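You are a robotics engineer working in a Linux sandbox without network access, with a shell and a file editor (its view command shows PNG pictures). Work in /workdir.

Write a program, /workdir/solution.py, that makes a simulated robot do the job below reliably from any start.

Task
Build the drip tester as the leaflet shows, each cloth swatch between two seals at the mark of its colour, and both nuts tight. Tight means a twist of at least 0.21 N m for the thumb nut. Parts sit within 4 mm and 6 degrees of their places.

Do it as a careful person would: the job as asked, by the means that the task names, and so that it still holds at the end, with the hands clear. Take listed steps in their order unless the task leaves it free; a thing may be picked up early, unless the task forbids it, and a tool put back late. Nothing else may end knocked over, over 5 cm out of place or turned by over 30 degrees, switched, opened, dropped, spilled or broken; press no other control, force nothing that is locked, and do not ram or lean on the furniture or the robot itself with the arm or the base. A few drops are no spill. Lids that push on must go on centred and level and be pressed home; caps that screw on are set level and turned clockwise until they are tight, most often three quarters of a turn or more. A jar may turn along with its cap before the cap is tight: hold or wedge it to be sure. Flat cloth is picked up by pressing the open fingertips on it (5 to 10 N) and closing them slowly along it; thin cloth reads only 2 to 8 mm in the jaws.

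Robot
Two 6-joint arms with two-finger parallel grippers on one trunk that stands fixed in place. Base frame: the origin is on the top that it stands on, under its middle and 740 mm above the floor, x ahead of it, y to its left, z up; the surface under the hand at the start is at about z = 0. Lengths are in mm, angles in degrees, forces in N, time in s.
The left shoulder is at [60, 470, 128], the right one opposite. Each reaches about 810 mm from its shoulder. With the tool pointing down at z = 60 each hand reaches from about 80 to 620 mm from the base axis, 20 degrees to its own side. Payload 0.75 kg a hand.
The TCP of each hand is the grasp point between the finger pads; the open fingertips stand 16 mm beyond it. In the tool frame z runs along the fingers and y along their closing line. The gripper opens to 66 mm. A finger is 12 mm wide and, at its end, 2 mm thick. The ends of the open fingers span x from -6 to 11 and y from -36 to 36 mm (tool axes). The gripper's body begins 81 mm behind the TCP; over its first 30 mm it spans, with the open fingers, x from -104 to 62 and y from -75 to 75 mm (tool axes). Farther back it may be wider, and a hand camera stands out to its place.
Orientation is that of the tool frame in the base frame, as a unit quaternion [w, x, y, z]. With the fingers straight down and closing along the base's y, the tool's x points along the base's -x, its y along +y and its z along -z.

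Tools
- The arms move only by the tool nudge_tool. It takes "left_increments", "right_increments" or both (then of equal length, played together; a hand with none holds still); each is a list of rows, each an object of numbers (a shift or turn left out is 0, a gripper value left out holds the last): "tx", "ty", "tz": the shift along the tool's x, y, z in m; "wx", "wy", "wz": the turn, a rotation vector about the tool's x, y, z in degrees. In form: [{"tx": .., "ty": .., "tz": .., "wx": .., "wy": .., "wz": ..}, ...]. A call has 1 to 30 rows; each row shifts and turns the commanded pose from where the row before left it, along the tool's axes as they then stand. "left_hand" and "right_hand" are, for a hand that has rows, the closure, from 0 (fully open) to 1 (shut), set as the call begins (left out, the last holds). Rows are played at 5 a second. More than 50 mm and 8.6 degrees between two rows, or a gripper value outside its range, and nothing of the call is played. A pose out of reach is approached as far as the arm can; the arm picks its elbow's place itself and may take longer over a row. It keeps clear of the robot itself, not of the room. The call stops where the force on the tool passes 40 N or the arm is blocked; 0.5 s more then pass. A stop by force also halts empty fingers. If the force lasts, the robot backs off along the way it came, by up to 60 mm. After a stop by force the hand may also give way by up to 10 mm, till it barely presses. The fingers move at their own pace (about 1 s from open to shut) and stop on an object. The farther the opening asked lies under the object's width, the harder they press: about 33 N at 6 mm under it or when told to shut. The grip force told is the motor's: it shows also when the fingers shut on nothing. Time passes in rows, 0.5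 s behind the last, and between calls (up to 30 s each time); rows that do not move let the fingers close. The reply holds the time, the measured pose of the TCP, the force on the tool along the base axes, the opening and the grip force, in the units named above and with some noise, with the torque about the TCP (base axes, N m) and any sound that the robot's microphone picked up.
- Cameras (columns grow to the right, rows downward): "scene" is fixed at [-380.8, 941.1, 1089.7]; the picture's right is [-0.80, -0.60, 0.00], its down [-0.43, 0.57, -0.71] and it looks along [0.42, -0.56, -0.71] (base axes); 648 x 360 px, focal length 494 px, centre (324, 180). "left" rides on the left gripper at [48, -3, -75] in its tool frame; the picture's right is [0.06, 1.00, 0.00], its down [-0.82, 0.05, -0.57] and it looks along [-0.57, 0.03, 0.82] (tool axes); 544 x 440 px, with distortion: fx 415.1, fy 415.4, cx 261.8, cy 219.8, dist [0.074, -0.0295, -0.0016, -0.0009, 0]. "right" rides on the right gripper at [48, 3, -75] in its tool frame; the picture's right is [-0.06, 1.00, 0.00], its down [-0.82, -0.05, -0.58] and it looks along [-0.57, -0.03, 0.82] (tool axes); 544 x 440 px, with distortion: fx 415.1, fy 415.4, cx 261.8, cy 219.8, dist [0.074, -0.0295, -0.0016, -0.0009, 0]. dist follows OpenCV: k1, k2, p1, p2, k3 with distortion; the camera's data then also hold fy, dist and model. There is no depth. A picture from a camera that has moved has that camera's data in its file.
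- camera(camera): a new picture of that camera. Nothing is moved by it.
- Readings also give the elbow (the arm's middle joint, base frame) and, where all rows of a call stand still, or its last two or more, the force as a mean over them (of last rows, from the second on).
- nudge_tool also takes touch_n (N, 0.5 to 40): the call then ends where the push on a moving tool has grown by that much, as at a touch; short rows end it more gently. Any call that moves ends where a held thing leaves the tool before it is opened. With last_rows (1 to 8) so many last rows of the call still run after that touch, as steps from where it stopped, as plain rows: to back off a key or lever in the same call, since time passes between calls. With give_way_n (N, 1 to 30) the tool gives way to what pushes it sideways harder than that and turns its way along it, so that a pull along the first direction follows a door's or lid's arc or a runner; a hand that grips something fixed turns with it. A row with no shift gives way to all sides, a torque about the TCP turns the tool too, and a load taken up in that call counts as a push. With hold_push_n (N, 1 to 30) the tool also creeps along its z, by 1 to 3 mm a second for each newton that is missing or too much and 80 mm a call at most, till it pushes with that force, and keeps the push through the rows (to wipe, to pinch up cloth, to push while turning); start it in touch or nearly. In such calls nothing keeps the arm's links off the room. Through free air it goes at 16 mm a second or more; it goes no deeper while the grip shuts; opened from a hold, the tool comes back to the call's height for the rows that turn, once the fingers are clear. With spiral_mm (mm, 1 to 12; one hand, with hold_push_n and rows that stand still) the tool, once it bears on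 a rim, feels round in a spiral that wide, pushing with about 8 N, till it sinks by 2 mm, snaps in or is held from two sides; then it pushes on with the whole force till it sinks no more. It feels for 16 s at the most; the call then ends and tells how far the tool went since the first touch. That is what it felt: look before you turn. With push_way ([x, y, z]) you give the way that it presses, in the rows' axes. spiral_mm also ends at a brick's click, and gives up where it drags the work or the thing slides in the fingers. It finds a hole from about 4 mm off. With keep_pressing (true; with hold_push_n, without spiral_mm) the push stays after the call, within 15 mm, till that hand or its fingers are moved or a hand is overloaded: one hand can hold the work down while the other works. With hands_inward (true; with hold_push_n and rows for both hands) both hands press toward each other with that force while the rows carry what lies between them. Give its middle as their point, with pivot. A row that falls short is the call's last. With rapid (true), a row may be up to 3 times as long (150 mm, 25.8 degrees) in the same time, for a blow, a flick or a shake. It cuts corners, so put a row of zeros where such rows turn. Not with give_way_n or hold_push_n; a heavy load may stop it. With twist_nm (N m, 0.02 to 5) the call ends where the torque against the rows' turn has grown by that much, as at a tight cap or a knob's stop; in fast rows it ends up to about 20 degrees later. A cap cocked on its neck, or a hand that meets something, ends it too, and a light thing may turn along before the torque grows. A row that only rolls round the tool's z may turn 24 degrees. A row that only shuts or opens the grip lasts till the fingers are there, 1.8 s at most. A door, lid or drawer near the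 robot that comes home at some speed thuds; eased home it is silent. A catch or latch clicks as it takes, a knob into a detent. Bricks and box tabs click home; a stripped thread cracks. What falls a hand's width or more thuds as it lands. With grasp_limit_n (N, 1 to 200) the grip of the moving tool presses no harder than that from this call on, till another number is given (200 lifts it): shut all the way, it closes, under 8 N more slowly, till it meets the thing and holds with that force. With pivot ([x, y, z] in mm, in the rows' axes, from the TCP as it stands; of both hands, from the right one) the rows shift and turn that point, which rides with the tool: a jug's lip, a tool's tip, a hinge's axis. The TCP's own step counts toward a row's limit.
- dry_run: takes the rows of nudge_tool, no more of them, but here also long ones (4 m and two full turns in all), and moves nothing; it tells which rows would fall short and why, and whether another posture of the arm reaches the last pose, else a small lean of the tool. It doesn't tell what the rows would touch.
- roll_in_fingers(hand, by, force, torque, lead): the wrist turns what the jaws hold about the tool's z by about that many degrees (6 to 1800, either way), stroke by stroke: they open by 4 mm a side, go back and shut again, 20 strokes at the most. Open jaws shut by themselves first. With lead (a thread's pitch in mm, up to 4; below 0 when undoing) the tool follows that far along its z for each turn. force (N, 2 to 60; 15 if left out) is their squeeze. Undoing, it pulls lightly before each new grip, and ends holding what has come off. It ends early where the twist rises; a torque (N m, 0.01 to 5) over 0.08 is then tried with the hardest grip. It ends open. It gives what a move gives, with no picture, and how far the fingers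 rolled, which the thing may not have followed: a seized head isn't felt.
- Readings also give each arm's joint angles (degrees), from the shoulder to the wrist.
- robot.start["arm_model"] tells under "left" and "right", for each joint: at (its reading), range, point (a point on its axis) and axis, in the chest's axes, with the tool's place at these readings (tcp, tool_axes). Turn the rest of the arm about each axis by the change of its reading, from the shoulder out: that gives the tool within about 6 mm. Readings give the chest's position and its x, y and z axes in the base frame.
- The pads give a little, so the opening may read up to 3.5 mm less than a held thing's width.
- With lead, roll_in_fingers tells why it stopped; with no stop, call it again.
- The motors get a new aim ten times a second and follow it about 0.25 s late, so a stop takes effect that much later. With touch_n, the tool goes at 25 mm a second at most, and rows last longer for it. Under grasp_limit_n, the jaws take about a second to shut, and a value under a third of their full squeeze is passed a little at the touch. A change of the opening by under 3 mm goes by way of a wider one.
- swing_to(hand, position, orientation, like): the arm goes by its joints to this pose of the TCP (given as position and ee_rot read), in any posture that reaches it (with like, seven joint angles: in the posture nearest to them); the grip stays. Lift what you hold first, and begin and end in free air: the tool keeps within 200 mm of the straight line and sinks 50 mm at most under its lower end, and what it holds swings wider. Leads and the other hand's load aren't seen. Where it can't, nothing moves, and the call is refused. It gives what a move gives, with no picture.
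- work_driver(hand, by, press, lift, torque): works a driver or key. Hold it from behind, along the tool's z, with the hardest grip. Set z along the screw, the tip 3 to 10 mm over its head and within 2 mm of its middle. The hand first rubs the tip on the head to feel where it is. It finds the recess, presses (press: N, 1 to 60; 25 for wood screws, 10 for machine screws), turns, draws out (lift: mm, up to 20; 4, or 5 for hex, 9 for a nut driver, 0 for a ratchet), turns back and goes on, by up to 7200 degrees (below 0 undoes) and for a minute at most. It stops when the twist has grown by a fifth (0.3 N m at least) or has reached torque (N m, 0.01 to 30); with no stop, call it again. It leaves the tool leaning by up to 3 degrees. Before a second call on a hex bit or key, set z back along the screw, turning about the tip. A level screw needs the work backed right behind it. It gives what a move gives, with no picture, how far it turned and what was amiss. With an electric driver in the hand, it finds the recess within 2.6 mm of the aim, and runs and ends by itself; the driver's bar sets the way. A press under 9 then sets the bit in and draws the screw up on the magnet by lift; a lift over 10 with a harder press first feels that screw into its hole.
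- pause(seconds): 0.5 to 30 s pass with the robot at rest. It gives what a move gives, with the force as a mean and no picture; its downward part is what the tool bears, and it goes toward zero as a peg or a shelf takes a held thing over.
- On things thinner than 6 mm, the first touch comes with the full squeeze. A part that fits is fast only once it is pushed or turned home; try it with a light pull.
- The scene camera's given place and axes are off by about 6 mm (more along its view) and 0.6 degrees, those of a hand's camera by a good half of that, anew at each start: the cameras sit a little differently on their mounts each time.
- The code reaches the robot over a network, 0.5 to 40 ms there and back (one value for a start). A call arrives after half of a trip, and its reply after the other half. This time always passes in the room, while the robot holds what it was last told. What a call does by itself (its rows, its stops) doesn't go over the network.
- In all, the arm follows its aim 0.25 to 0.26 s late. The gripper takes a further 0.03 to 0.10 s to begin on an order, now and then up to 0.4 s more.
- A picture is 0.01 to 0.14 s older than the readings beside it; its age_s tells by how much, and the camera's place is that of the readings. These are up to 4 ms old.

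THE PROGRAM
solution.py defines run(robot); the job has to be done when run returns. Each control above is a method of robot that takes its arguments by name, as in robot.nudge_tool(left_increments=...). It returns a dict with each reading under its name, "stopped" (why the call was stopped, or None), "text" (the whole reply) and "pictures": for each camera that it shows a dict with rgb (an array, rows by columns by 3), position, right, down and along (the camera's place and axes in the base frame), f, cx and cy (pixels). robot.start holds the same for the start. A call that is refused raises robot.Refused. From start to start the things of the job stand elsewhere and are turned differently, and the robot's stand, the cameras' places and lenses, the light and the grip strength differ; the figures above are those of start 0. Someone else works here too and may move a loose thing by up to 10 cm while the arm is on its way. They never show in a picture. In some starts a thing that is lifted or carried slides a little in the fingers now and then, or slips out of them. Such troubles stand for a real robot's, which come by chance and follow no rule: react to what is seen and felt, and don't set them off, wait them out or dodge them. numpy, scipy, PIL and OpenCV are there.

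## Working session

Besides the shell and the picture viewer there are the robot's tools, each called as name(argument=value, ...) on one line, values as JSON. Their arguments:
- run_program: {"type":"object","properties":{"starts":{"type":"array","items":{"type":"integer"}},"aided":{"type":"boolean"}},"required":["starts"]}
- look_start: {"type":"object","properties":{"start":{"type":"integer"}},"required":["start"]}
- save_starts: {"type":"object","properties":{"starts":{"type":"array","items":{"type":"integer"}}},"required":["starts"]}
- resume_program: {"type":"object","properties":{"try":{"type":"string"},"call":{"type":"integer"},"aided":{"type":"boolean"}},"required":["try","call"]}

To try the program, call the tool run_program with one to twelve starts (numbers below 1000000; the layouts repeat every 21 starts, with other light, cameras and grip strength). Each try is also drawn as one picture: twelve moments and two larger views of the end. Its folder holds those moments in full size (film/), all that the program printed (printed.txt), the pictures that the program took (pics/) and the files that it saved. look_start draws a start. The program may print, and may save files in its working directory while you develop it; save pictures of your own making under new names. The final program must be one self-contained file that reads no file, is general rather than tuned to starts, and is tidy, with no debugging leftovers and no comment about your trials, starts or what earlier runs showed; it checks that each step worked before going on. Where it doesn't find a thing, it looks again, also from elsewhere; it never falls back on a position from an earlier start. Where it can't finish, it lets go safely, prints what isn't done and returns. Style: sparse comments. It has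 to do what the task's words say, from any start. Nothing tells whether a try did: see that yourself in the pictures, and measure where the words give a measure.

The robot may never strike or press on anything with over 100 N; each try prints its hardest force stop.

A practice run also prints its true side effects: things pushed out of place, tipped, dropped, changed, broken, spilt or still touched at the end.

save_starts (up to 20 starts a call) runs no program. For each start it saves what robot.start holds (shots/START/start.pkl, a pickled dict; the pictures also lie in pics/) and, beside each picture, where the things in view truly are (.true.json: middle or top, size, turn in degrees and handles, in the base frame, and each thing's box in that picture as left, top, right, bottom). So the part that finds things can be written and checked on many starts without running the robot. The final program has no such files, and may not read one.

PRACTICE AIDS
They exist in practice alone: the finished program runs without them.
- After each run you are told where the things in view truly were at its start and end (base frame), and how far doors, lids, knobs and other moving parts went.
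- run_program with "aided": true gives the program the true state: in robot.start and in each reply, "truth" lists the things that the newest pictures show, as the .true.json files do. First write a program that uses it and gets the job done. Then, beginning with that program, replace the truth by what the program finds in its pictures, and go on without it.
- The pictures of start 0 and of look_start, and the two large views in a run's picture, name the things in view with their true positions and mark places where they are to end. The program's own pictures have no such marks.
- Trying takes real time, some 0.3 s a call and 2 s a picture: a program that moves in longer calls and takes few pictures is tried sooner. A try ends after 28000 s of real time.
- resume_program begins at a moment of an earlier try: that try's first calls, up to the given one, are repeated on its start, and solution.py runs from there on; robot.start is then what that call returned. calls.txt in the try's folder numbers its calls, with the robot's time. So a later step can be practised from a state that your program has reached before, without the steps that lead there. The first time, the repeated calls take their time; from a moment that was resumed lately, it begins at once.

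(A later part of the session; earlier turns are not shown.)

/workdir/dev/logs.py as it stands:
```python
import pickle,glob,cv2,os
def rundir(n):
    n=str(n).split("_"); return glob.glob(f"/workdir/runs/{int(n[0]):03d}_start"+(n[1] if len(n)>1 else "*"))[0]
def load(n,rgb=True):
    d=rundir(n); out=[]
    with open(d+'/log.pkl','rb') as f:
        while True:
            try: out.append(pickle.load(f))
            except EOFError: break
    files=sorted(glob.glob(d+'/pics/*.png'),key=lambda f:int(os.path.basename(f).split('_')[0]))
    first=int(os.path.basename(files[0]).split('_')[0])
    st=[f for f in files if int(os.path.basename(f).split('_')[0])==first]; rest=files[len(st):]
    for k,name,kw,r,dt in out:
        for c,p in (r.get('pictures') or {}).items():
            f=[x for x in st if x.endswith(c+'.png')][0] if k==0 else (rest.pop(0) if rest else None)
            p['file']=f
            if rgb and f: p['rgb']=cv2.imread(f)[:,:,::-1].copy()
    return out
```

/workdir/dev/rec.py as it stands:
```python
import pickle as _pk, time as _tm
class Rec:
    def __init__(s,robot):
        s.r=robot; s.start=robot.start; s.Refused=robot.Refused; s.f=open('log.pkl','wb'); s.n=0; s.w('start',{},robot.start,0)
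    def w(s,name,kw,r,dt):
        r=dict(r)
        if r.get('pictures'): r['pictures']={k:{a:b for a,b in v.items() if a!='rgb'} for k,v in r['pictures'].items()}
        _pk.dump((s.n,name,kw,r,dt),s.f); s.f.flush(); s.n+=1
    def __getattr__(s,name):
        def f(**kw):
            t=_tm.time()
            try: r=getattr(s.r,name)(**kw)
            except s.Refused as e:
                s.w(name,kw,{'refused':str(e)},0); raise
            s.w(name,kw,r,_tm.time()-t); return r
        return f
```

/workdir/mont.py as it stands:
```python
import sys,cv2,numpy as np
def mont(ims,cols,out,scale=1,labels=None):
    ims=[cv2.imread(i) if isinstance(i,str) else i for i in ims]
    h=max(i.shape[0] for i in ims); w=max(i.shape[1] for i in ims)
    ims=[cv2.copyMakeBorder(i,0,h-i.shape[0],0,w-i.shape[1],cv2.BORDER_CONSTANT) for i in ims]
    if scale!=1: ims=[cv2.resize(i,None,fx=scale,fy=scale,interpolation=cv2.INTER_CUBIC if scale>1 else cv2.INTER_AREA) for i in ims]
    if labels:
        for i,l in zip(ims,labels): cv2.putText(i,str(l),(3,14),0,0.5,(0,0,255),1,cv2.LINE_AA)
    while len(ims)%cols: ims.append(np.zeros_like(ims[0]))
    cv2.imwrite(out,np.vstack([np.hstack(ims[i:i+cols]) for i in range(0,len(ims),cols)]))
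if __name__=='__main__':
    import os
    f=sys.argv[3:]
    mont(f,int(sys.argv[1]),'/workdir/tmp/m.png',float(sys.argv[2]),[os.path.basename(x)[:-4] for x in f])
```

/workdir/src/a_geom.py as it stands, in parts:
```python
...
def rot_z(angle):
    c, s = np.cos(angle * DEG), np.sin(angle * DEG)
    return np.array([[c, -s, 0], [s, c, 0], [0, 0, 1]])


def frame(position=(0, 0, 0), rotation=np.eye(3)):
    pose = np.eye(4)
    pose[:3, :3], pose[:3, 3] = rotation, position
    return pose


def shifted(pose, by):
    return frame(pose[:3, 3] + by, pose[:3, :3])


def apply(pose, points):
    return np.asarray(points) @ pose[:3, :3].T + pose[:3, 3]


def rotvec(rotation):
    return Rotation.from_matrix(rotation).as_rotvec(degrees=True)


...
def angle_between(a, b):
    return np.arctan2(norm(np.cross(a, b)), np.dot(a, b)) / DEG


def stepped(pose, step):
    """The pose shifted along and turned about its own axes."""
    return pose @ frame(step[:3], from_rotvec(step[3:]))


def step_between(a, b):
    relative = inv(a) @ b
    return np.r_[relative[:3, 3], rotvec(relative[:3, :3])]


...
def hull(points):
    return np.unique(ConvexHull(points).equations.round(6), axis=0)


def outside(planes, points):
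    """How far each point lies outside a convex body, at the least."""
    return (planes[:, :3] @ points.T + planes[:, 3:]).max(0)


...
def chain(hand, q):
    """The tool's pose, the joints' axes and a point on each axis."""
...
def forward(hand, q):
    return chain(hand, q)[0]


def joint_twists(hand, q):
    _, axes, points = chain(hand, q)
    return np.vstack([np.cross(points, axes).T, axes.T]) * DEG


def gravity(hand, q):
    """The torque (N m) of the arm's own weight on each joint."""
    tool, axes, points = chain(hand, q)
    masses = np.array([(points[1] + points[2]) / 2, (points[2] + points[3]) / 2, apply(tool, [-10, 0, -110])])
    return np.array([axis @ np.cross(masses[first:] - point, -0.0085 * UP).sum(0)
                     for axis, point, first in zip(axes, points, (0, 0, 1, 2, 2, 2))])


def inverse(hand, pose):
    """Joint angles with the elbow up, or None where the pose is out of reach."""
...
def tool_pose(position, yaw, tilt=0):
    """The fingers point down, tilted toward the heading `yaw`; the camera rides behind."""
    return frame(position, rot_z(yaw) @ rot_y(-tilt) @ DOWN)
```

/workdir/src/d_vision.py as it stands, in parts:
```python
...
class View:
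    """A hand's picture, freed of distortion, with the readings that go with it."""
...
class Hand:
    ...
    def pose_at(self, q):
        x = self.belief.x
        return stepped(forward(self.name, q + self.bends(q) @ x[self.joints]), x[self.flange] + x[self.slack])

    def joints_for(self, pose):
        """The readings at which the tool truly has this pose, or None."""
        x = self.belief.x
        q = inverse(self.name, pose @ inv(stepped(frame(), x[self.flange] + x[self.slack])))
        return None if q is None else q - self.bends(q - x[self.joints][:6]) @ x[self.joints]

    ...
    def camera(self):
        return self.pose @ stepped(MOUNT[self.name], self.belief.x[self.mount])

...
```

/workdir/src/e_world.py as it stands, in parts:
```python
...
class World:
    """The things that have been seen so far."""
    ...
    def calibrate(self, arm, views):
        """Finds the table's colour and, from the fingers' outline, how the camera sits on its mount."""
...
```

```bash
        """Lays a long side of the kind along the straightest stretches of the patch's rim."""
        seeds = []
        for _ in range(2):
            if len(rim) < 20:
                break
            normals = np.array([rot_z(angle)[1] for angle in range(0, 180, 2)])
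            levels = ((rim - middle) @ normals.T / 4).round()
            tallies = [np.unique(column, return_counts=True) for column in levels.T]
            best = np.argmax([counts.max() for _, counts in tallies])
            on_line = np.abs(levels[:, best] - tallies[best][0][tallies[best][1].argmax()]) < 1.5
            inward = normals[best] * np.sign((middle - rim[on_line].mean(0)) @ normals[best])
            along = rim[on_line] @ np.cross(inward, UP)
            centre = (rim[on_line][along.argmin()] + rim[on_line][along.argmax()]) / 2 - kind.low[1] * inward
            sigma = max(2 * kind.high[0] - np.ptp(along), 0) / 5 + 5
            seeds += [(frame(centre * [1, 1, 0], rot_z(heading(inward) - 90 + flip)), frame(), [sigma, 5, 0, 0, 0, 3])
                      for flip in ((0, 180) if kind is BASE else (0,))]
            rim = rim[~on_line]
        return seeds

    def adopt(self, view, kind, seeds):
        """Takes the best of the seeds for a thing of this kind, if the picture bears it out."""
        if not seeds:
            return False
        lost = [thing for thing in self.all_of(kind) if thing.lost]
        self.spare = self.spare or Thing(self.belief, kind)
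        thing = min(lost, key=lambda t: norm(t.pose[:3, 3] - seeds[0][0][:3, 3])) if lost else self.spare
        thing.kind = kind
        before = self.belief.x.copy(), self.belief.cov.copy(), thing.anchor, thing.offset
        trials = []
        for anchor, offset, sigmas in seeds:
            thing.put(None, anchor, offset, np.multiply(sigmas, [1, 1, 0, 0, 0, 0]))
            trials.append((self.slid(view, thing), thing.hinge, offset, sigmas))
        fits = []
        for score, anchor, offset, sigmas in sorted(trials, key=lambda trial: -trial[0])[:3]:
            if score > 0.3:
                thing.put(None, anchor, offset, np.maximum(sigmas, [15, 15, 0, 0, 0, 0]))
                fit = self.settled(view, thing)
                fits.append((fit.agreement * self.convincing(view, fit), thing.hinge, offset, sigmas))
        if fits and max(fit[0] for fit in fits) >= 0.7:
            _, anchor, offset, sigmas = max(fits, key=lambda fit: fit[0])
            thing.put(None, anchor, offset, np.multiply(sigmas, [0, 0, 1, 1, 1, 4]) + [60, 60, 0, 0, 0, 0])
            self.settled(view, thing, alone=False).accept()
            if thing is self.spare:
                self.things.append(thing)
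                self.spare = None
            return True
        self.belief.x, self.belief.cov, thing.anchor, thing.offset = before
        return False

    def own_fit(self, view, thing):
        """A fit that moves the thing alone."""
        fit = Fit(view, thing)
        fit.link = np.zeros_like(fit.link)
        fit.link[:, thing.slot] = twists(thing.hinge)
        fit.gain = self.belief.cov @ fit.link.T
        fit.spread = fit.unsettled = fit.link @ fit.gain
        return fit

    def slid(self, view, thing):
        edges = visible_edges(view, view.arm.camera, [(thing.kind.shape, thing.pose)], everywhere=True)
        return self.own_fit(view, thing).slide(edges)

    def settled(self, view, thing, alone=True):
        fit = self.own_fit(view, thing) if alone else Fit(view, thing)
        if thing.kind.round or not alone:
            fit.unsettled = fit.spread * 1e-4
        for _ in range(1 + alone):
            fit.settle(self.edges(view, thing))
        return fit

    def convincing(self, view, fit):
        thing = fit.thing
        whole = visible_edges(view, view.arm.camera, [(thing.kind.shape, thing.pose)], everywhere=True)[2]
        share = fit.count / max(DISTINCT[tuple(whole.T)].sum(), 1)
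        centre = apply(thing.pose, thing.kind.shape.centre)
        crowded = any(outside(other.kind.planes, apply(inv(other.pose), [centre]))[0] < -3
                      for other in self.things if other is not thing and not other.lost and not other.parent
                      and not thing.dropped)
        return (fit.count >= 12 and share > (0.6 if thing.kind.round else 0.1 if thing.kind is LEAFLET else 0.35)
                and fit.vagueness() < 3 and not crowded)

E
sed -i 's/^import itertools/import copy\nimport itertools/' src/a_geom.py
cat > dev/lib.py <<'E'
import sys,glob,time,pickle; sys.path[:0]=['/workdir/dev','/workdir']
for f in sorted(glob.glob('/workdir/src/*.py')): exec(compile(open(f).read(),f,'exec'))
from logs import *
from mont import mont
np.set_printoptions(precision=2,suppress=True,linewidth=170)
def rpose(r,h):
    q=r[h+'_ee_rot']; return frame(r[h+'_position'],Rotation.from_quat([q[1],q[2],q[3],q[0]]).as_matrix())
NAME={'drip tester base':'base','white lower plate':'white plate','teal upper plate':'teal plate','tube yoke':'yoke','drip cup':'cup','spacer sleeve':'sleeve','rubber seal':'seal','blue swatch hoop':'blue hoop','orange swatch hoop':'orange hoop','water tube':'tube','funnel':'funnel'}
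def overlay(w,v,z=2,text=True):
    im=cv2.resize((255*(np.clip(v.image,0,255)[:,:,::-1]/255.)**.8).astype(np.uint8),None,fx=z,fy=z,interpolation=cv2.INTER_CUBIC); C=v.arm.camera; lab=[]
    for t in w.things:
        e=w.edges(v,t)
        if not len(e[0]): continue
        uv,n=v.trace(C,apply(t.pose,e[0]),e[1]@t.pose[:3,:3].T)
        for u,nn,s in zip(uv,n,e[2]):
            tt=np.array([-nn[1],nn[0]]); p=[tuple(((u+k*tt+.5)*z*16-8).astype(int).tolist()) for k in (-1,1)]; cv2.line(im,*p,(255,0,255) if t.lost else (0,0,255) if DISTINCT[tuple(s)] else (0,200,0),1,cv2.LINE_AA,4)
        lab.append((uv.mean(0),t.kind.name[:6]+(' %.2f'%t.agreement if t.agreement is not None else '')))
    im=cv2.rotate(im,cv2.ROTATE_180)
    if text:
        for u,s in lab: cv2.putText(im,s,tuple(((v.size-u)*z+[8,-14*z]).astype(int).tolist()),0,.3*z,(255,60,0),z//2+1 if z>2 else 1,cv2.LINE_AA)
    return im
def compare(w,truth):
    out=[]
    for t in w.things:
        c=apply(t.pose,t.kind.height/2*UP); d=[np.array(a['centre'][:2])-c[:2] for a in truth if NAME.get(a['name'])==t.kind.name]; d=min(d,key=norm) if d else None
        out.append('%s%s %s'%(t.kind.name,'?'*t.lost,('err %.1f %.1f'%tuple(d)) if d is not None and norm(d)<40 else 'at %.0f %.0f'%tuple(c[:2]))+(' tilt %.0f'%angle_between(t.pose[:3,2],UP) if t.pose[2,2]<.9999 else ''))
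    return '; '.join(out)
E
cat > dev/v1.py <<'E'
from lib import *
L=load(sys.argv[1]); w=World(); H={h:Hand(w.belief,h) for h in SIDE}; views=[]; last=L[0][3]; truth=[]
for k,n,kw,r,dt in L:
    truth+=r.get('truth',[])
    if n=='nudge_tool': last=r
    if n=='camera' and kw['camera']!='scene':
        h=kw['camera']; H[h].q=inverse(h,rpose(last,h)); H[h].width=last[h+'_grip_width']
        if H[h].width>60 and not (sys.argv[1]=='5' and k==63): views.append((k,View(r['pictures'][h],H[h])))
for h in SIDE:
    print(w.calibrate(H[h],[v for k,v in views if v.arm is H[h]][:8]),H[h].table,w.belief.x[H[h].mount])
ims={}
for k,v in views:
    t=time.time(); n=len(w.things); w.see(v,KINDS); print(k,'%.1fs'%(time.time()-t),' '.join(('+' if i>=n else '')+'%s:%.2f%s'%(t.kind.name[:5],t.agreement,'?'*t.lost) for i,t in enumerate(w.things) if t.agreement is not None))
    if str(k) in sys.argv[2:]: ims[k]=overlay(w,v)
print(compare(w,truth)); print([k.name for k in w.missing()])
for h in SIDE: print(w.belief.x[H[h].joints],w.belief.x[H[h].flange],w.belief.x[H[h].mount])
if ims: mont(list(ims.values()),3,'/workdir/tmp/m.png',.55,list(ims))
E
cd dev; python v1.py 5
```

```text
True [138.05 128.69 104.49] [-1.42 -1.06  1.18  0.04  0.06  0.11]
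True [172.67 151.99 123.54] [ 1.92  0.39  1.13 -0.01  0.08  0.1 ]
4 0.5s +leafl:1.00
8 0.5s leafl:0.97 +white:0.93 +seal:0.88
10 0.5s leafl:0.88 white:0.93 seal:0.58
14 0.1s +cup:1.00
16 0.0s cup:1.00
18 0.3s cup:1.00
21 0.2s white:1.00 cup:0.84
23 0.6s leafl:0.95 white:0.68 cup:1.00 +woode:0.83 +seal:0.96
27 0.6s woode:1.00 seal:0.93 +sleev:0.72
29 0.2s white:0.95 seal:0.88 woode:0.97 seal:0.92 sleev:1.00
33 0.6s +funne:0.70
35 0.3s seal:1.00 funne:0.68 +sleev:0.86
37 0.5s white:0.80 seal:0.93 funne:0.57 sleev:0.83 +seal:0.93
41 0.1s white:0.85 seal:0.95 woode:0.98 seal:0.89
47 0.1s leafl:1.00
51 0.2s leafl:1.00
53 0.2s leafl:0.86 +teal :0.79
55 0.1s leafl:0.88 teal :1.00
59 0.4s teal :0.33 +yoke:0.71
61 0.1s yoke:0.51
65 0.1s leafl:0.95 yoke:0.71
69 0.1s 
71 0.6s teal :0.70 +nut:0.77
73 0.2s leafl:0.91 white:0.73 teal :0.84 yoke:0.60 nut:0.76
77 0.1s nut:0.77
79 0.1s teal :0.98 nut:0.60
83 0.6s +tube:0.72
85 0.1s tube:0.62
89 0.4s leafl:0.00 white:0.96 seal:0.97 funne:0.31 sleev:0.77 seal:1.00 +base:0.99 +cup:0.82
91 0.3s leafl:0.86 white:0.92 seal:1.00 woode:0.77 seal:0.98 sleev:0.59 funne:0.56 sleev:0.80 seal:0.99 base:0.99 cup:0.78 +seal:0.88
95 0.1s base:0.98 +orang:0.86
97 0.2s leafl:1.00 white:0.92 seal:0.92 woode:0.92 seal:0.89 sleev:0.57 seal:1.00 base:0.91 cup:0.72 orang:1.00
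leaflet at 539 -47; white plate err -1.2 -0.4; seal err -0.3 0.5; cup err 1.7 -3.5; wooden block at 417 265; seal err 1.3 -0.7; sleeve err 1.0 1.2; funnel err 1.2 2.0; sleeve err 1.1 2.0; seal err -0.9 0.8; teal plate err -2.7 0.5; yoke err -2.1 1.1; nut at 278 -374; tube err -4.1 2.2; base err -0.9 3.0; cup err -0.1 -0.1; seal err 3.2 1.4; orange hoop err -2.5 3.3
['funnel', 'tube', 'blue hoop', 'nut']
[-1.32  0.21  0.16  1.78  1.93  0.54  0.01 -0.23  0.25  0.28] [ 0.45  0.13 -0.74  0.32  0.35 -0.03] [-1.18 -0.73  1.1   0.24 -0.07  0.09]
[ 1.39 -0.02  0.15 -3.49 -1.21  1.19 -0.   -0.02 -0.1   0.14] [ 0.08  0.19 -0.43 -0.06  0.07  0.02] [1.9  0.48 1.08 0.03 0.09 0.1 ]
```

```bash
cd /workdir/dev; python v1.py 5 37 59 61 73 85 89 >/dev/null; for r in 6_7 6_18; do python v1.py $r | tail -4; done
```

```text
leaflet at 591 -122; leaflet at 423 210; sleeve err -0.4 8.7; sleeve err -0.9 4.1; base err -3.8 -1.3; orange hoop err -3.6 -1.4; nut at 153 23; yoke err -3.8 -0.0; nut at 108 -207; leaflet at 624 -523; seal err -4.6 -6.2; cup err -4.0 -4.7
['white plate', 'teal plate', 'wooden block', 'funnel', 'tube', 'cup', 'seal', 'blue hoop']
[ 0.59 -0.06  0.04 -2.23 -1.02 -1.44  0.05 -0.    0.48  0.1 ] [-0.53  0.83  0.33  0.22  0.02  0.02] [-0.22  0.36 -6.56 -0.03 -0.13  0.25]
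[-0.76 -0.01 -0.82  0.68  0.53 -3.86  0.02  0.07 -0.37  0.15] [ 0.17 -0.68 -0.05 -0.16  0.07 -0.05] [-1.18  1.17 -2.15  0.05  0.08  0.19]
base err -3.8 -1.1; leaflet at 486 -99; white plate err -4.6 -1.9; teal plate err -5.0 -0.7; nut at 272 -335; wooden block at 372 268; blue hoop err -3.3 0.7; sleeve err -2.7 -2.5; tube err -4.6 3.4; yoke err -5.6 0.5; tube err -5.8 -0.0; orange hoop err -5.7 0.4; seal err -3.9 -1.6; seal err -3.4 -2.8; seal err -2.4 -2.0; cup err -3.1 -1.0; sleeve err -2.6 -1.2; seal err -2.1 -4.6
['funnel', 'cup', 'nut']
[-0.06  0.03 -0.15 -0.46 -0.81  0.04  0.02  0.07 -0.11 -0.06] [-0.11  0.12 -0.82 -0.04 -0.05  0.  ] [ 2.63 -0.73 -1.84 -0.09  0.11 -0.05]
[ 0.31  0.31  0.1  -0.39 -1.24  0.6  -0.   -0.07 -0.03 -0.02] [ 0.21  0.17 -0.71  0.01 -0.05  0.01] [-1.57 -2.98  5.84 -0.02 -0.12 -0.28]
```

View /workdir/tmp/m.png

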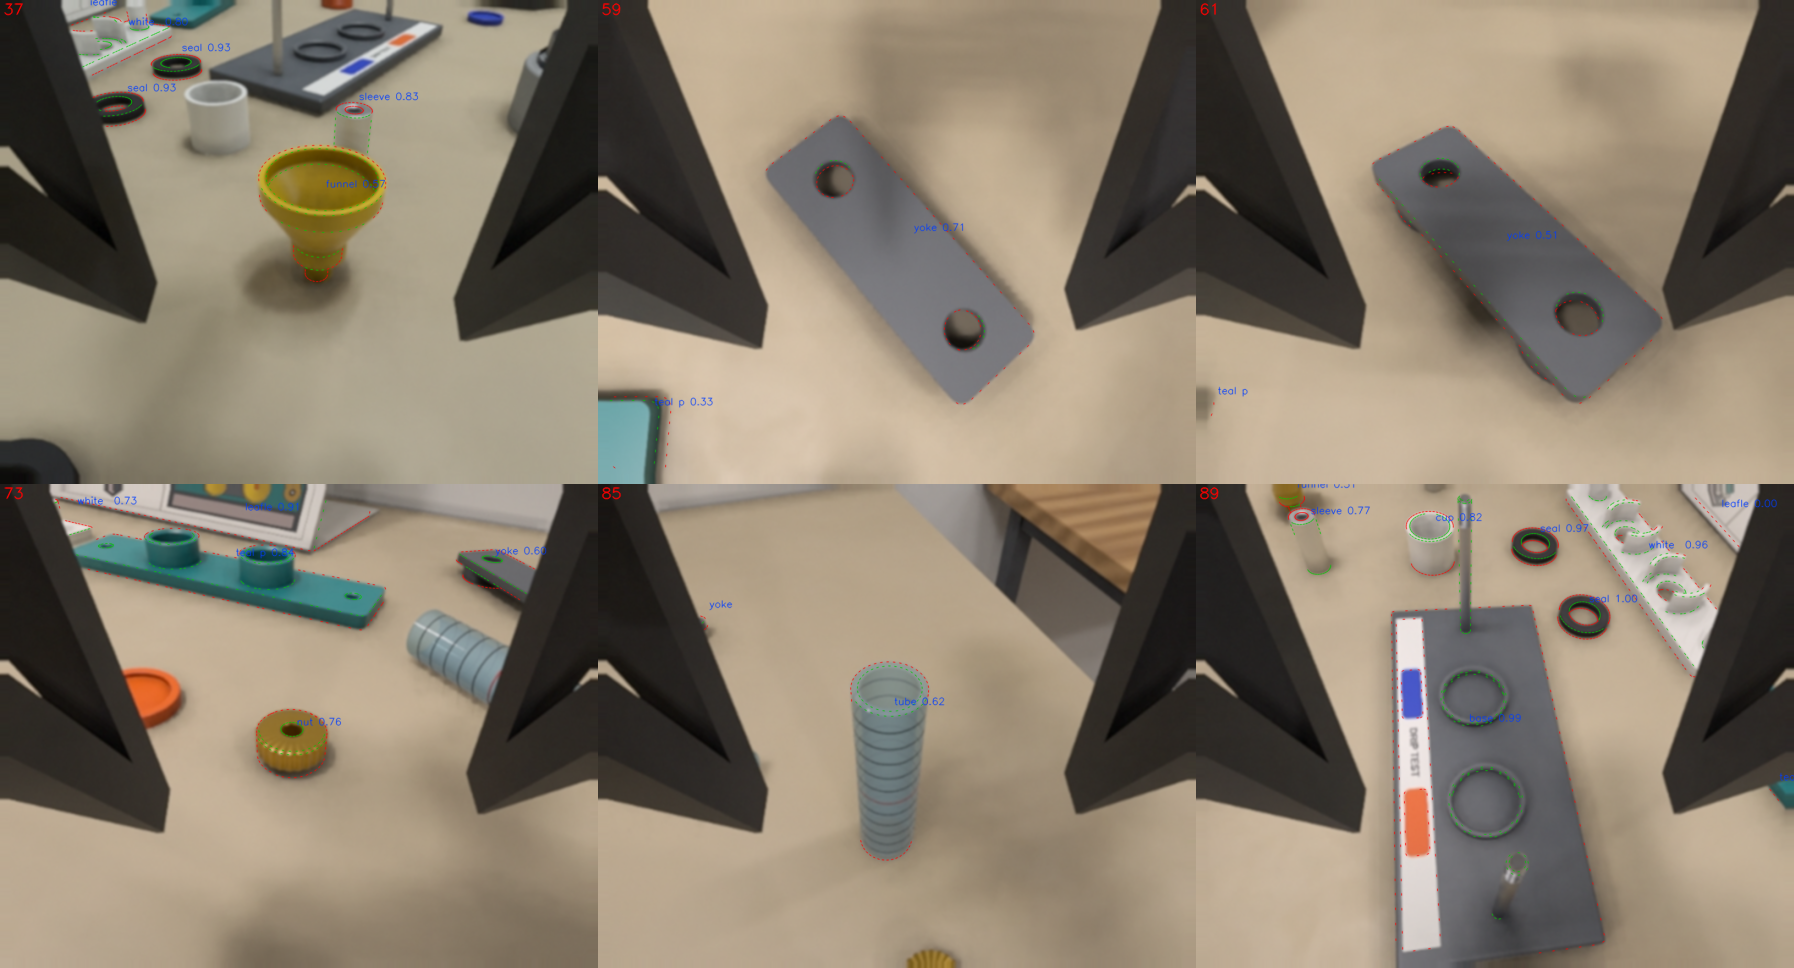

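```bash
cd /workdir; cat > src/f_arm.py <<'E'

# --------------------------------------------------------------------- arm

class Trouble(Exception):
    """A step did not work."""


class Arm(Hand):
    """Moves a hand to true poses in spite of the friction in its joints."""

    PLAY = np.array([0.28, 0.6, 0.45, 0.15, 0.15, 0.3])
    SAG = np.array([0, 0.2, 0.5, 0, 0, 0])
    SCATTER = np.array([0.05, 0.06, 0.06, 0.05, 0.05, 0.08])
    SUBSETS = np.array(list(itertools.product((False, True), repeat=6)))

    def __init__(self, robot, belief, name):
        super().__init__(belief, name)
        self.robot, self.stopped = robot, None
        self.read(robot.start)
        self.forget_aim()

    def read(self, reply):
        w, x, y, z = reply[f"{self.name}_ee_rot"]
        q = inverse(self.name, frame(reply[f"{self.name}_position"], Rotation.from_quat([x, y, z, w]).as_matrix()))
        told = np.delete(reply[f"{self.name}_joint angles"], 2)
        self.q = q if q is not None and np.abs(q - told).max() < 1 else told
        self.width, self.force = reply[f"{self.name}_grip_width"], np.array(reply[f"{self.name}_force"])
        self.stopped = reply.get("stopped")
        return reply

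    def forget_aim(self):
        self.aim, self.play, self.aim_known = self.q.copy(), np.zeros(6), False

    def renew_aim(self):
        """After a stop the robot's own aim is unknown; a swing to where the hand is sets it."""
        aim = self.q - self.SAG * (gravity(self.name, self.q) - 3)
        pose = forward(self.name, aim)
        x, y, z, w = Rotation.from_matrix(pose[:3, :3]).as_quat()
        try:
            self.read(self.robot.swing_to(hand=self.name, position=pose[:3, 3].tolist(), orientation=[w, x, y, z],
                                          like=np.insert(aim, 2, 0).tolist()))
        except self.robot.Refused:
            return
        self.aim, self.play, self.aim_known = aim, np.zeros(6), not self.stopped

    def send(self, steps, **options):
        rows = [dict(zip(("tx", "ty", "tz", "wx", "wy", "wz"), (step * np.repeat([1e-3, 1], 3)).tolist())) for step in steps]
        for first in range(0, len(rows), 30):
            reply = self.read(self.robot.nudge_tool(**{f"{self.name}_increments": rows[first:first + 30]}, **options))
            if self.stopped:
                self.forget_aim()
                break
        return reply

    def follow(self, path, stride=45.0, rest=0):
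        """Goes through these joint readings; a joint that turns round first takes up its play."""
        aims, at, play = [self.aim], self.q, self.play
        for goal in path:
            way = np.sign(goal - at) * (np.abs(goal - at) > 0.01)
            take_up = np.where(way * play < self.PLAY * np.abs(way), way * self.PLAY - play, 0)
            if len(aims) == 1 and np.abs(take_up).max() > 0.2:
                aims.append(aims[-1] + take_up)
                play, take_up = play + take_up, 0
            sag = self.SAG * (gravity(self.name, goal) - gravity(self.name, at))
            start, end = aims[-1], aims[-1] + goal - at + take_up - sag
            poses = [forward(self.name, q) for q in np.linspace(start, end, 5)]
            steps = np.array([step_between(a, b) for a, b in zip(poses, poses[1:])])
            count = 4 * max(norm(steps[:, :3], axis=1).max() / stride, norm(steps[:, 3:], axis=1).max() / 7.8)
            aims += list(np.linspace(start, end, int(count) + 2)[1:])
            at, play = goal, play + take_up
        poses = [forward(self.name, q) for q in aims]
        before, expected, self.aim = self.q, at - self.q, aims[-1]
        self.send([step_between(a, b) for a, b in zip(poses, poses[1:])] + [np.zeros(6)] * rest)
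        if np.abs(self.aim - self.q).max() > 5:
            self.forget_aim()
        elif not self.stopped:
            stuck = np.abs(self.q - before) < np.minimum(0.04, np.abs(expected) / 2)
            self.play = np.where(stuck, 0.7 * play, play)
        return not self.stopped

    def straight(self, pose, stride=12.0):
        start, q = self.pose, []
        count = int(norm(pose[:3, 3] - start[:3, 3]) / 15) + 1
        for share in np.arange(1, count + 1) / count:
            q.append(self.joints_for(stepped(start, share * step_between(start, pose))))
        if any(goal is None for goal in q):
            raise Trouble("out of reach")
        return self.follow(q, stride)

    def miss(self, pose, point):
        """How far a point of the tool must still shift, and the tool turn, in base axes."""
        now = self.pose
        return np.r_[apply(pose, point) - apply(now, point), rotvec(pose[:3, :3] @ now[:3, :3].T)]

    def settle(self, pose, point, tolerances, tries=6):
        """Brings a point of the tool to its place by those joints whose move is likely to do the most good."""
        for _ in range(tries):
            miss = self.miss(pose, point) / tolerances
            if norm(miss) < 1 or self.stopped:
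                break
            twist = joint_twists(self.name, self.q)
            rates = np.vstack([twist[:3] + np.cross(twist[3:].T, apply(self.pose, point)).T, twist[3:] / DEG])
            rates /= np.array(tolerances)[:, None]
            choices = []
            for subset in self.SUBSETS[1:]:
                turn = np.zeros(6)
                turn[subset] = np.linalg.lstsq(rates[:, subset], miss, rcond=None)[0]
                scatter = subset * (self.SCATTER + 0.12 * np.abs(np.sign(turn) * self.PLAY - self.play))
                choices.append((norm(rates @ turn - miss)**2 + norm(rates * scatter)**2, turn))
            self.follow([self.q + min(choices, key=lambda choice: choice[0])[1]], stride=12)
        return norm(self.miss(pose, point) / tolerances) < 1.5

    def jaws(self, width, **options):
        closure = float(np.clip((OPEN + 0.6 - width) / (OPEN + 0.6), 0, 1)) * (width < OPEN - 1)
        self.send([np.zeros(6)], **{f"{self.name}_hand": closure}, **options)

    def picture(self):
        return View(self.robot.camera(camera=self.name)["pictures"][self.name], self)

E
cat > src/g_plan.py <<'E'

# ---------------------------------------------------------------- planning

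def box(x, y, z):
    return np.array(list(itertools.product(x, y, z)), float)


FINGER_CORNERS = np.vstack([box((-4, 10), (0, 3), [16]), box((-16, 21), (0, 20), [-25]), box((-24, 30), (0, 24), (-55, -78))])
BODY_CORNERS = [box((-28, 30), (-76, 76), (-125, -78)), box((20, 66), (-14, 14), (-94, -68)),
                box((-106, -28), (-24, 24), (-148, -100)), box((-36, 36), (-36, 36), (-235, -125))]
FINGER_PLANES, BODY_PLANES = hull(FINGER_CORNERS), [hull(corners) for corners in BODY_CORNERS]
PAD = np.array([2.0, 0, 10])
HOVER = 30.0


def grasp(thing, tilt):
    """The thing's pose in the tool frame when it is held at this tilt, with the fingertips clear of its support."""
    kind, pose = thing.kind, thing.pose
    lean = (abs(tilt) - angle_between(pose[:3, 2], UP)) * DEG
    height = apply(pose, kind.grip * UP)[2] - apply(pose, kind.shape.points)[:, 2].min()
    short = max(0, 1.2 + 6 * np.cos(lean) + 8 * abs(np.sin(lean)) - height) / max(np.cos(lean), 0.5)
    return frame(PAD * [kind is not NUT, 1, 1] + short * UP) @ inv(tool_pose(kind.grip * UP, 0, tilt))


def backed(pose, by):
    return pose @ frame(-by * UP)


def overlap(kind, relative):
    """How far the tool must back off for the fingertips to be clear of the thing."""
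    return 16 - apply(relative, kind.shape.points[np.abs(kind.shape.points[:, 0]) < 30])[:, 2].min()


class Room:
    """Points on everything that a hand has to keep clear of."""

    def __init__(self, world, without=()):
        placed = [(t.kind.shape, t.pose) for t in world.things if t not in without and not isinstance(t.parent, Hand)]
        self.cloud = np.vstack([apply(pose, shape.cloud) for shape, pose in placed + FIXTURES])

    def clearance(self, arm, pose, q, width, load=None):
        """The least gap to the fingers, the rest of the arm or a load, given as (kind, pose in the tool frame)."""
        tips = apply(pose, np.vstack([FINGER_CORNERS + [0, width / 2, 0], FINGER_CORNERS * [1, -1, 1] - [0, width / 2, 0]]))
        lowest = tips[:, 2].min()
        local = (self.cloud - pose[:3, 3]) @ pose[:3, :3]
        near = norm(local + 90 * UP, axis=1) < 260
        gaps = [lowest + 30 * (lowest > 0), apply(pose, np.vstack(BODY_CORNERS))[:, 2].min() - 12]
        if near.any():
            gaps += [outside(planes, local[near]).min() - 5 for planes in BODY_PLANES]
            beside = local[near & (self.cloud[:, 2] > lowest - 0.6 - 30 * (load is not None))]
            if len(beside):
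                gaps.append(outside(FINGER_PLANES, np.c_[beside[:, 0], np.abs(beside[:, 1]) - width / 2, beside[:, 2]]).min())
            if load:
                gaps += [outside(load[0].planes, apply(inv(load[1]), local[near])).min(),
                         apply(pose @ load[1], load[0].shape.points)[:, 2].min()]
        elbow, wrist = chain(arm.name, q)[2][2:4]
        high = self.cloud[(self.cloud[:, 2] > 100) & (norm(self.cloud[:, :2] - SHOULDER[arm.name][:2], axis=1) > 110)]
        shares = np.clip((high - elbow) @ (wrist - elbow) / FOREARM**2, 0, 1)
        return min(*gaps, norm(high - elbow - np.outer(shares, wrist - elbow), axis=1).min() - 45)

    def gap_around(self, kind, pose):
        """The least gap between a thing's upright shadow and anything that stands higher than its underside."""
        footprint = apply(pose, kind.shape.points)
        sides = ConvexHull(footprint[:, :2]).equations
        points = self.cloud[(self.cloud[:, 2] > footprint[:, 2].min() + 2) & (norm(self.cloud[:, :2] - pose[:2, 3], axis=1) < 260)]
        return (sides[:, :2] @ points[:, :2].T + sides[:, 2:]).max(0).min() if len(points) else 100.0


def strain(q):
    """How awkward a posture is; None if it can't be had with room to spare."""
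    if q is None or q[2] < 32 or np.any(q < JOINT_MIN + 8) or np.any(q > JOINT_MAX - 6) or q[4] < 12:
        return None
    return max(0, 55 - q[2]) / 15 + (q[3] / 60)**2 + (q[5] / 130)**2 + max(0, 30 - q[4]) / 15


def best_turn(arm, room, kind, relative, pose, rise, width):
    """The cheapest way (cost, turn about the thing's axis) for the hand to hold a thing at `pose`.

    The hand has to back off from there, and to lift the thing by `rise`.
    """
    ways = []
    away = overlap(kind, relative) + HOVER
    for turn in range(0, 360, 15 if kind.round else 180):
        tool = pose @ frame(rotation=rot_z(turn)) @ inv(relative)
        if abs(tool[2, 1]) > 0.2 or tool[2, 2] > 0.05:
            continue
        poses = [tool, shifted(tool, rise * UP), backed(tool, away), shifted(tool, rise / 2 * UP), backed(tool, away / 2)]
        joints = [arm.joints_for(p) for p in poses[:3]]
        strains = [strain(q) for q in joints]
        if None not in strains:
            ways.append((max(strains) + 10 * abs(tool[2, 1]), turn, poses, joints + joints[:2]))
    best = (np.inf, None)
    for cost, turn, poses, joints in sorted(ways, key=lambda way: way[0]):
        if cost >= best[0]:
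            break
        gap = np.inf
        for p, q in zip(poses, joints):
            gap = min(gap, room.clearance(arm, p, q, width))
            if gap < 0.8:
                break
        else:
            best = min(best, (cost + max(0, 12 / (gap + 1) - 1), turn), key=lambda way: way[0])
    return best


def fouls_gripper(kind, relative):
    return min(outside(planes, apply(relative, kind.shape.cloud)).min() for planes in BODY_PLANES) < 5


def best_transfer(arms, room, thing, goal, rise, tilts):
    """The cheapest (cost, arm, grasp, turn) that takes a thing to `goal` in one go."""
    kind, best = thing.kind, (np.inf, None, None, None)
    if room.gap_around(kind, thing.pose) < 0.5 and thing.pose[2, 2] > 0.9 and not thing.dropped and kind.height < 40:
        return best
    for penalty, tilt in enumerate(tilts):
        relative = grasp(thing, tilt)
        for arm in arms if penalty < best[0] and not fouls_gripper(kind, relative) else ():
            cost, turn = best_turn(arm, room, kind, relative, thing.pose, 25, min(kind.width + 11, OPEN))
            if cost + penalty < best[0]:
                cost += penalty + best_turn(arm, room, kind, relative, goal, rise, kind.width + 5)[0]
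                best = min(best, (cost, arm, relative, turn), key=lambda way: way[0])
    return best


def route(arm, room, goal, load):
    """Joint readings that lead to `goal` over everything."""

    def raised(q, height, pull):
        pose = arm.pose_at(q)
        outward = (pose[:3, 3] - SHOULDER[arm.name]) * [1, 1, 0]
        for share in np.linspace(min(pull, max(0, 1 - 230 / norm(outward))), 0.6, 12):
            found = arm.joints_for(shifted(pose, max(0, height - pose[2, 3]) * UP - share * outward))
            if strain(found) is not None:
                return found
        return q

    def gap(a, b):
        count = int(np.abs(b - a) @ [9, 9, 7, 3, 3, 2] / 25) + 2
        return min(room.clearance(arm, arm.pose_at(q), q, arm.width, load) for q in np.linspace(a, b, count))

    ends = [arm.q, goal]
    wanted = min(22, *(gap(q, q) - 3 for q in ends))
    far = norm(arm.pose_at(goal)[:2, 3] - arm.pose[:2, 3]) > 90
    hang = -apply(arm.pose @ load[1], load[0].shape.points)[:, 2].min() + arm.pose[2, 3] if load else 16
    best = (-np.inf, None)
    for pull, height in itertools.product((0, 0.2, 0.4), (150 * far + hang + np.arange(0, 250, 50))):
        up, over = (raised(q, height, pull) for q in ends)
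        least = min(gap(up, over) - 22 * far, gap(arm.q, up) - wanted, gap(over, goal) - wanted) - wanted * (not far)
        best = max(best, (least, [up, over, goal]), key=lambda way: way[0])
        if least >= 0:
            break
    if best[0] < -min(18, wanted + 10):
        raise Trouble("no free way")
    return best[1]

E
cat > src/h_job.py <<'E'

# --------------------------------------------------------------------- job

SURVEY = [(400, 82), (400, 58), (400, 34), (400, 10), (400, -14), (150, -20), (150, 25), (150, 70)]


class Job:
    def __init__(self, robot):
        self.robot, self.world = robot, World()
        self.arms = [Arm(robot, self.world.belief, name) for name in SIDE]

    def rest_pose(self, arm, radius=300, inward=0, tilt=0):
        azimuth = SIDE[arm.name] * inward
        return tool_pose(SHOULDER[arm.name] * [1, 1, 0] + rot_z(azimuth) @ [radius, 0, 260], azimuth, tilt)

    def survey(self):
        views = []
        for arm in self.arms:
            arm.renew_aim()
            arm.follow([inverse(arm.name, self.rest_pose(arm))])
        for arm in self.arms:
            taken = []
            for radius, inward in SURVEY:
                arm.follow([inverse(arm.name, self.rest_pose(arm, radius, inward, -13))], rest=1)
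                taken.append(arm.picture())
            arm.follow([inverse(arm.name, self.rest_pose(arm))])
            self.world.calibrate(arm, taken)
            views += taken


def run(robot):
    Job(robot).survey()
E
cat > solution.py <<'E'
import sys; sys.path.insert(0,'/workdir/dev')
import lib
from rec import Rec
def run(robot): lib.run(Rec(robot))
E
```

```text
(no output)
```

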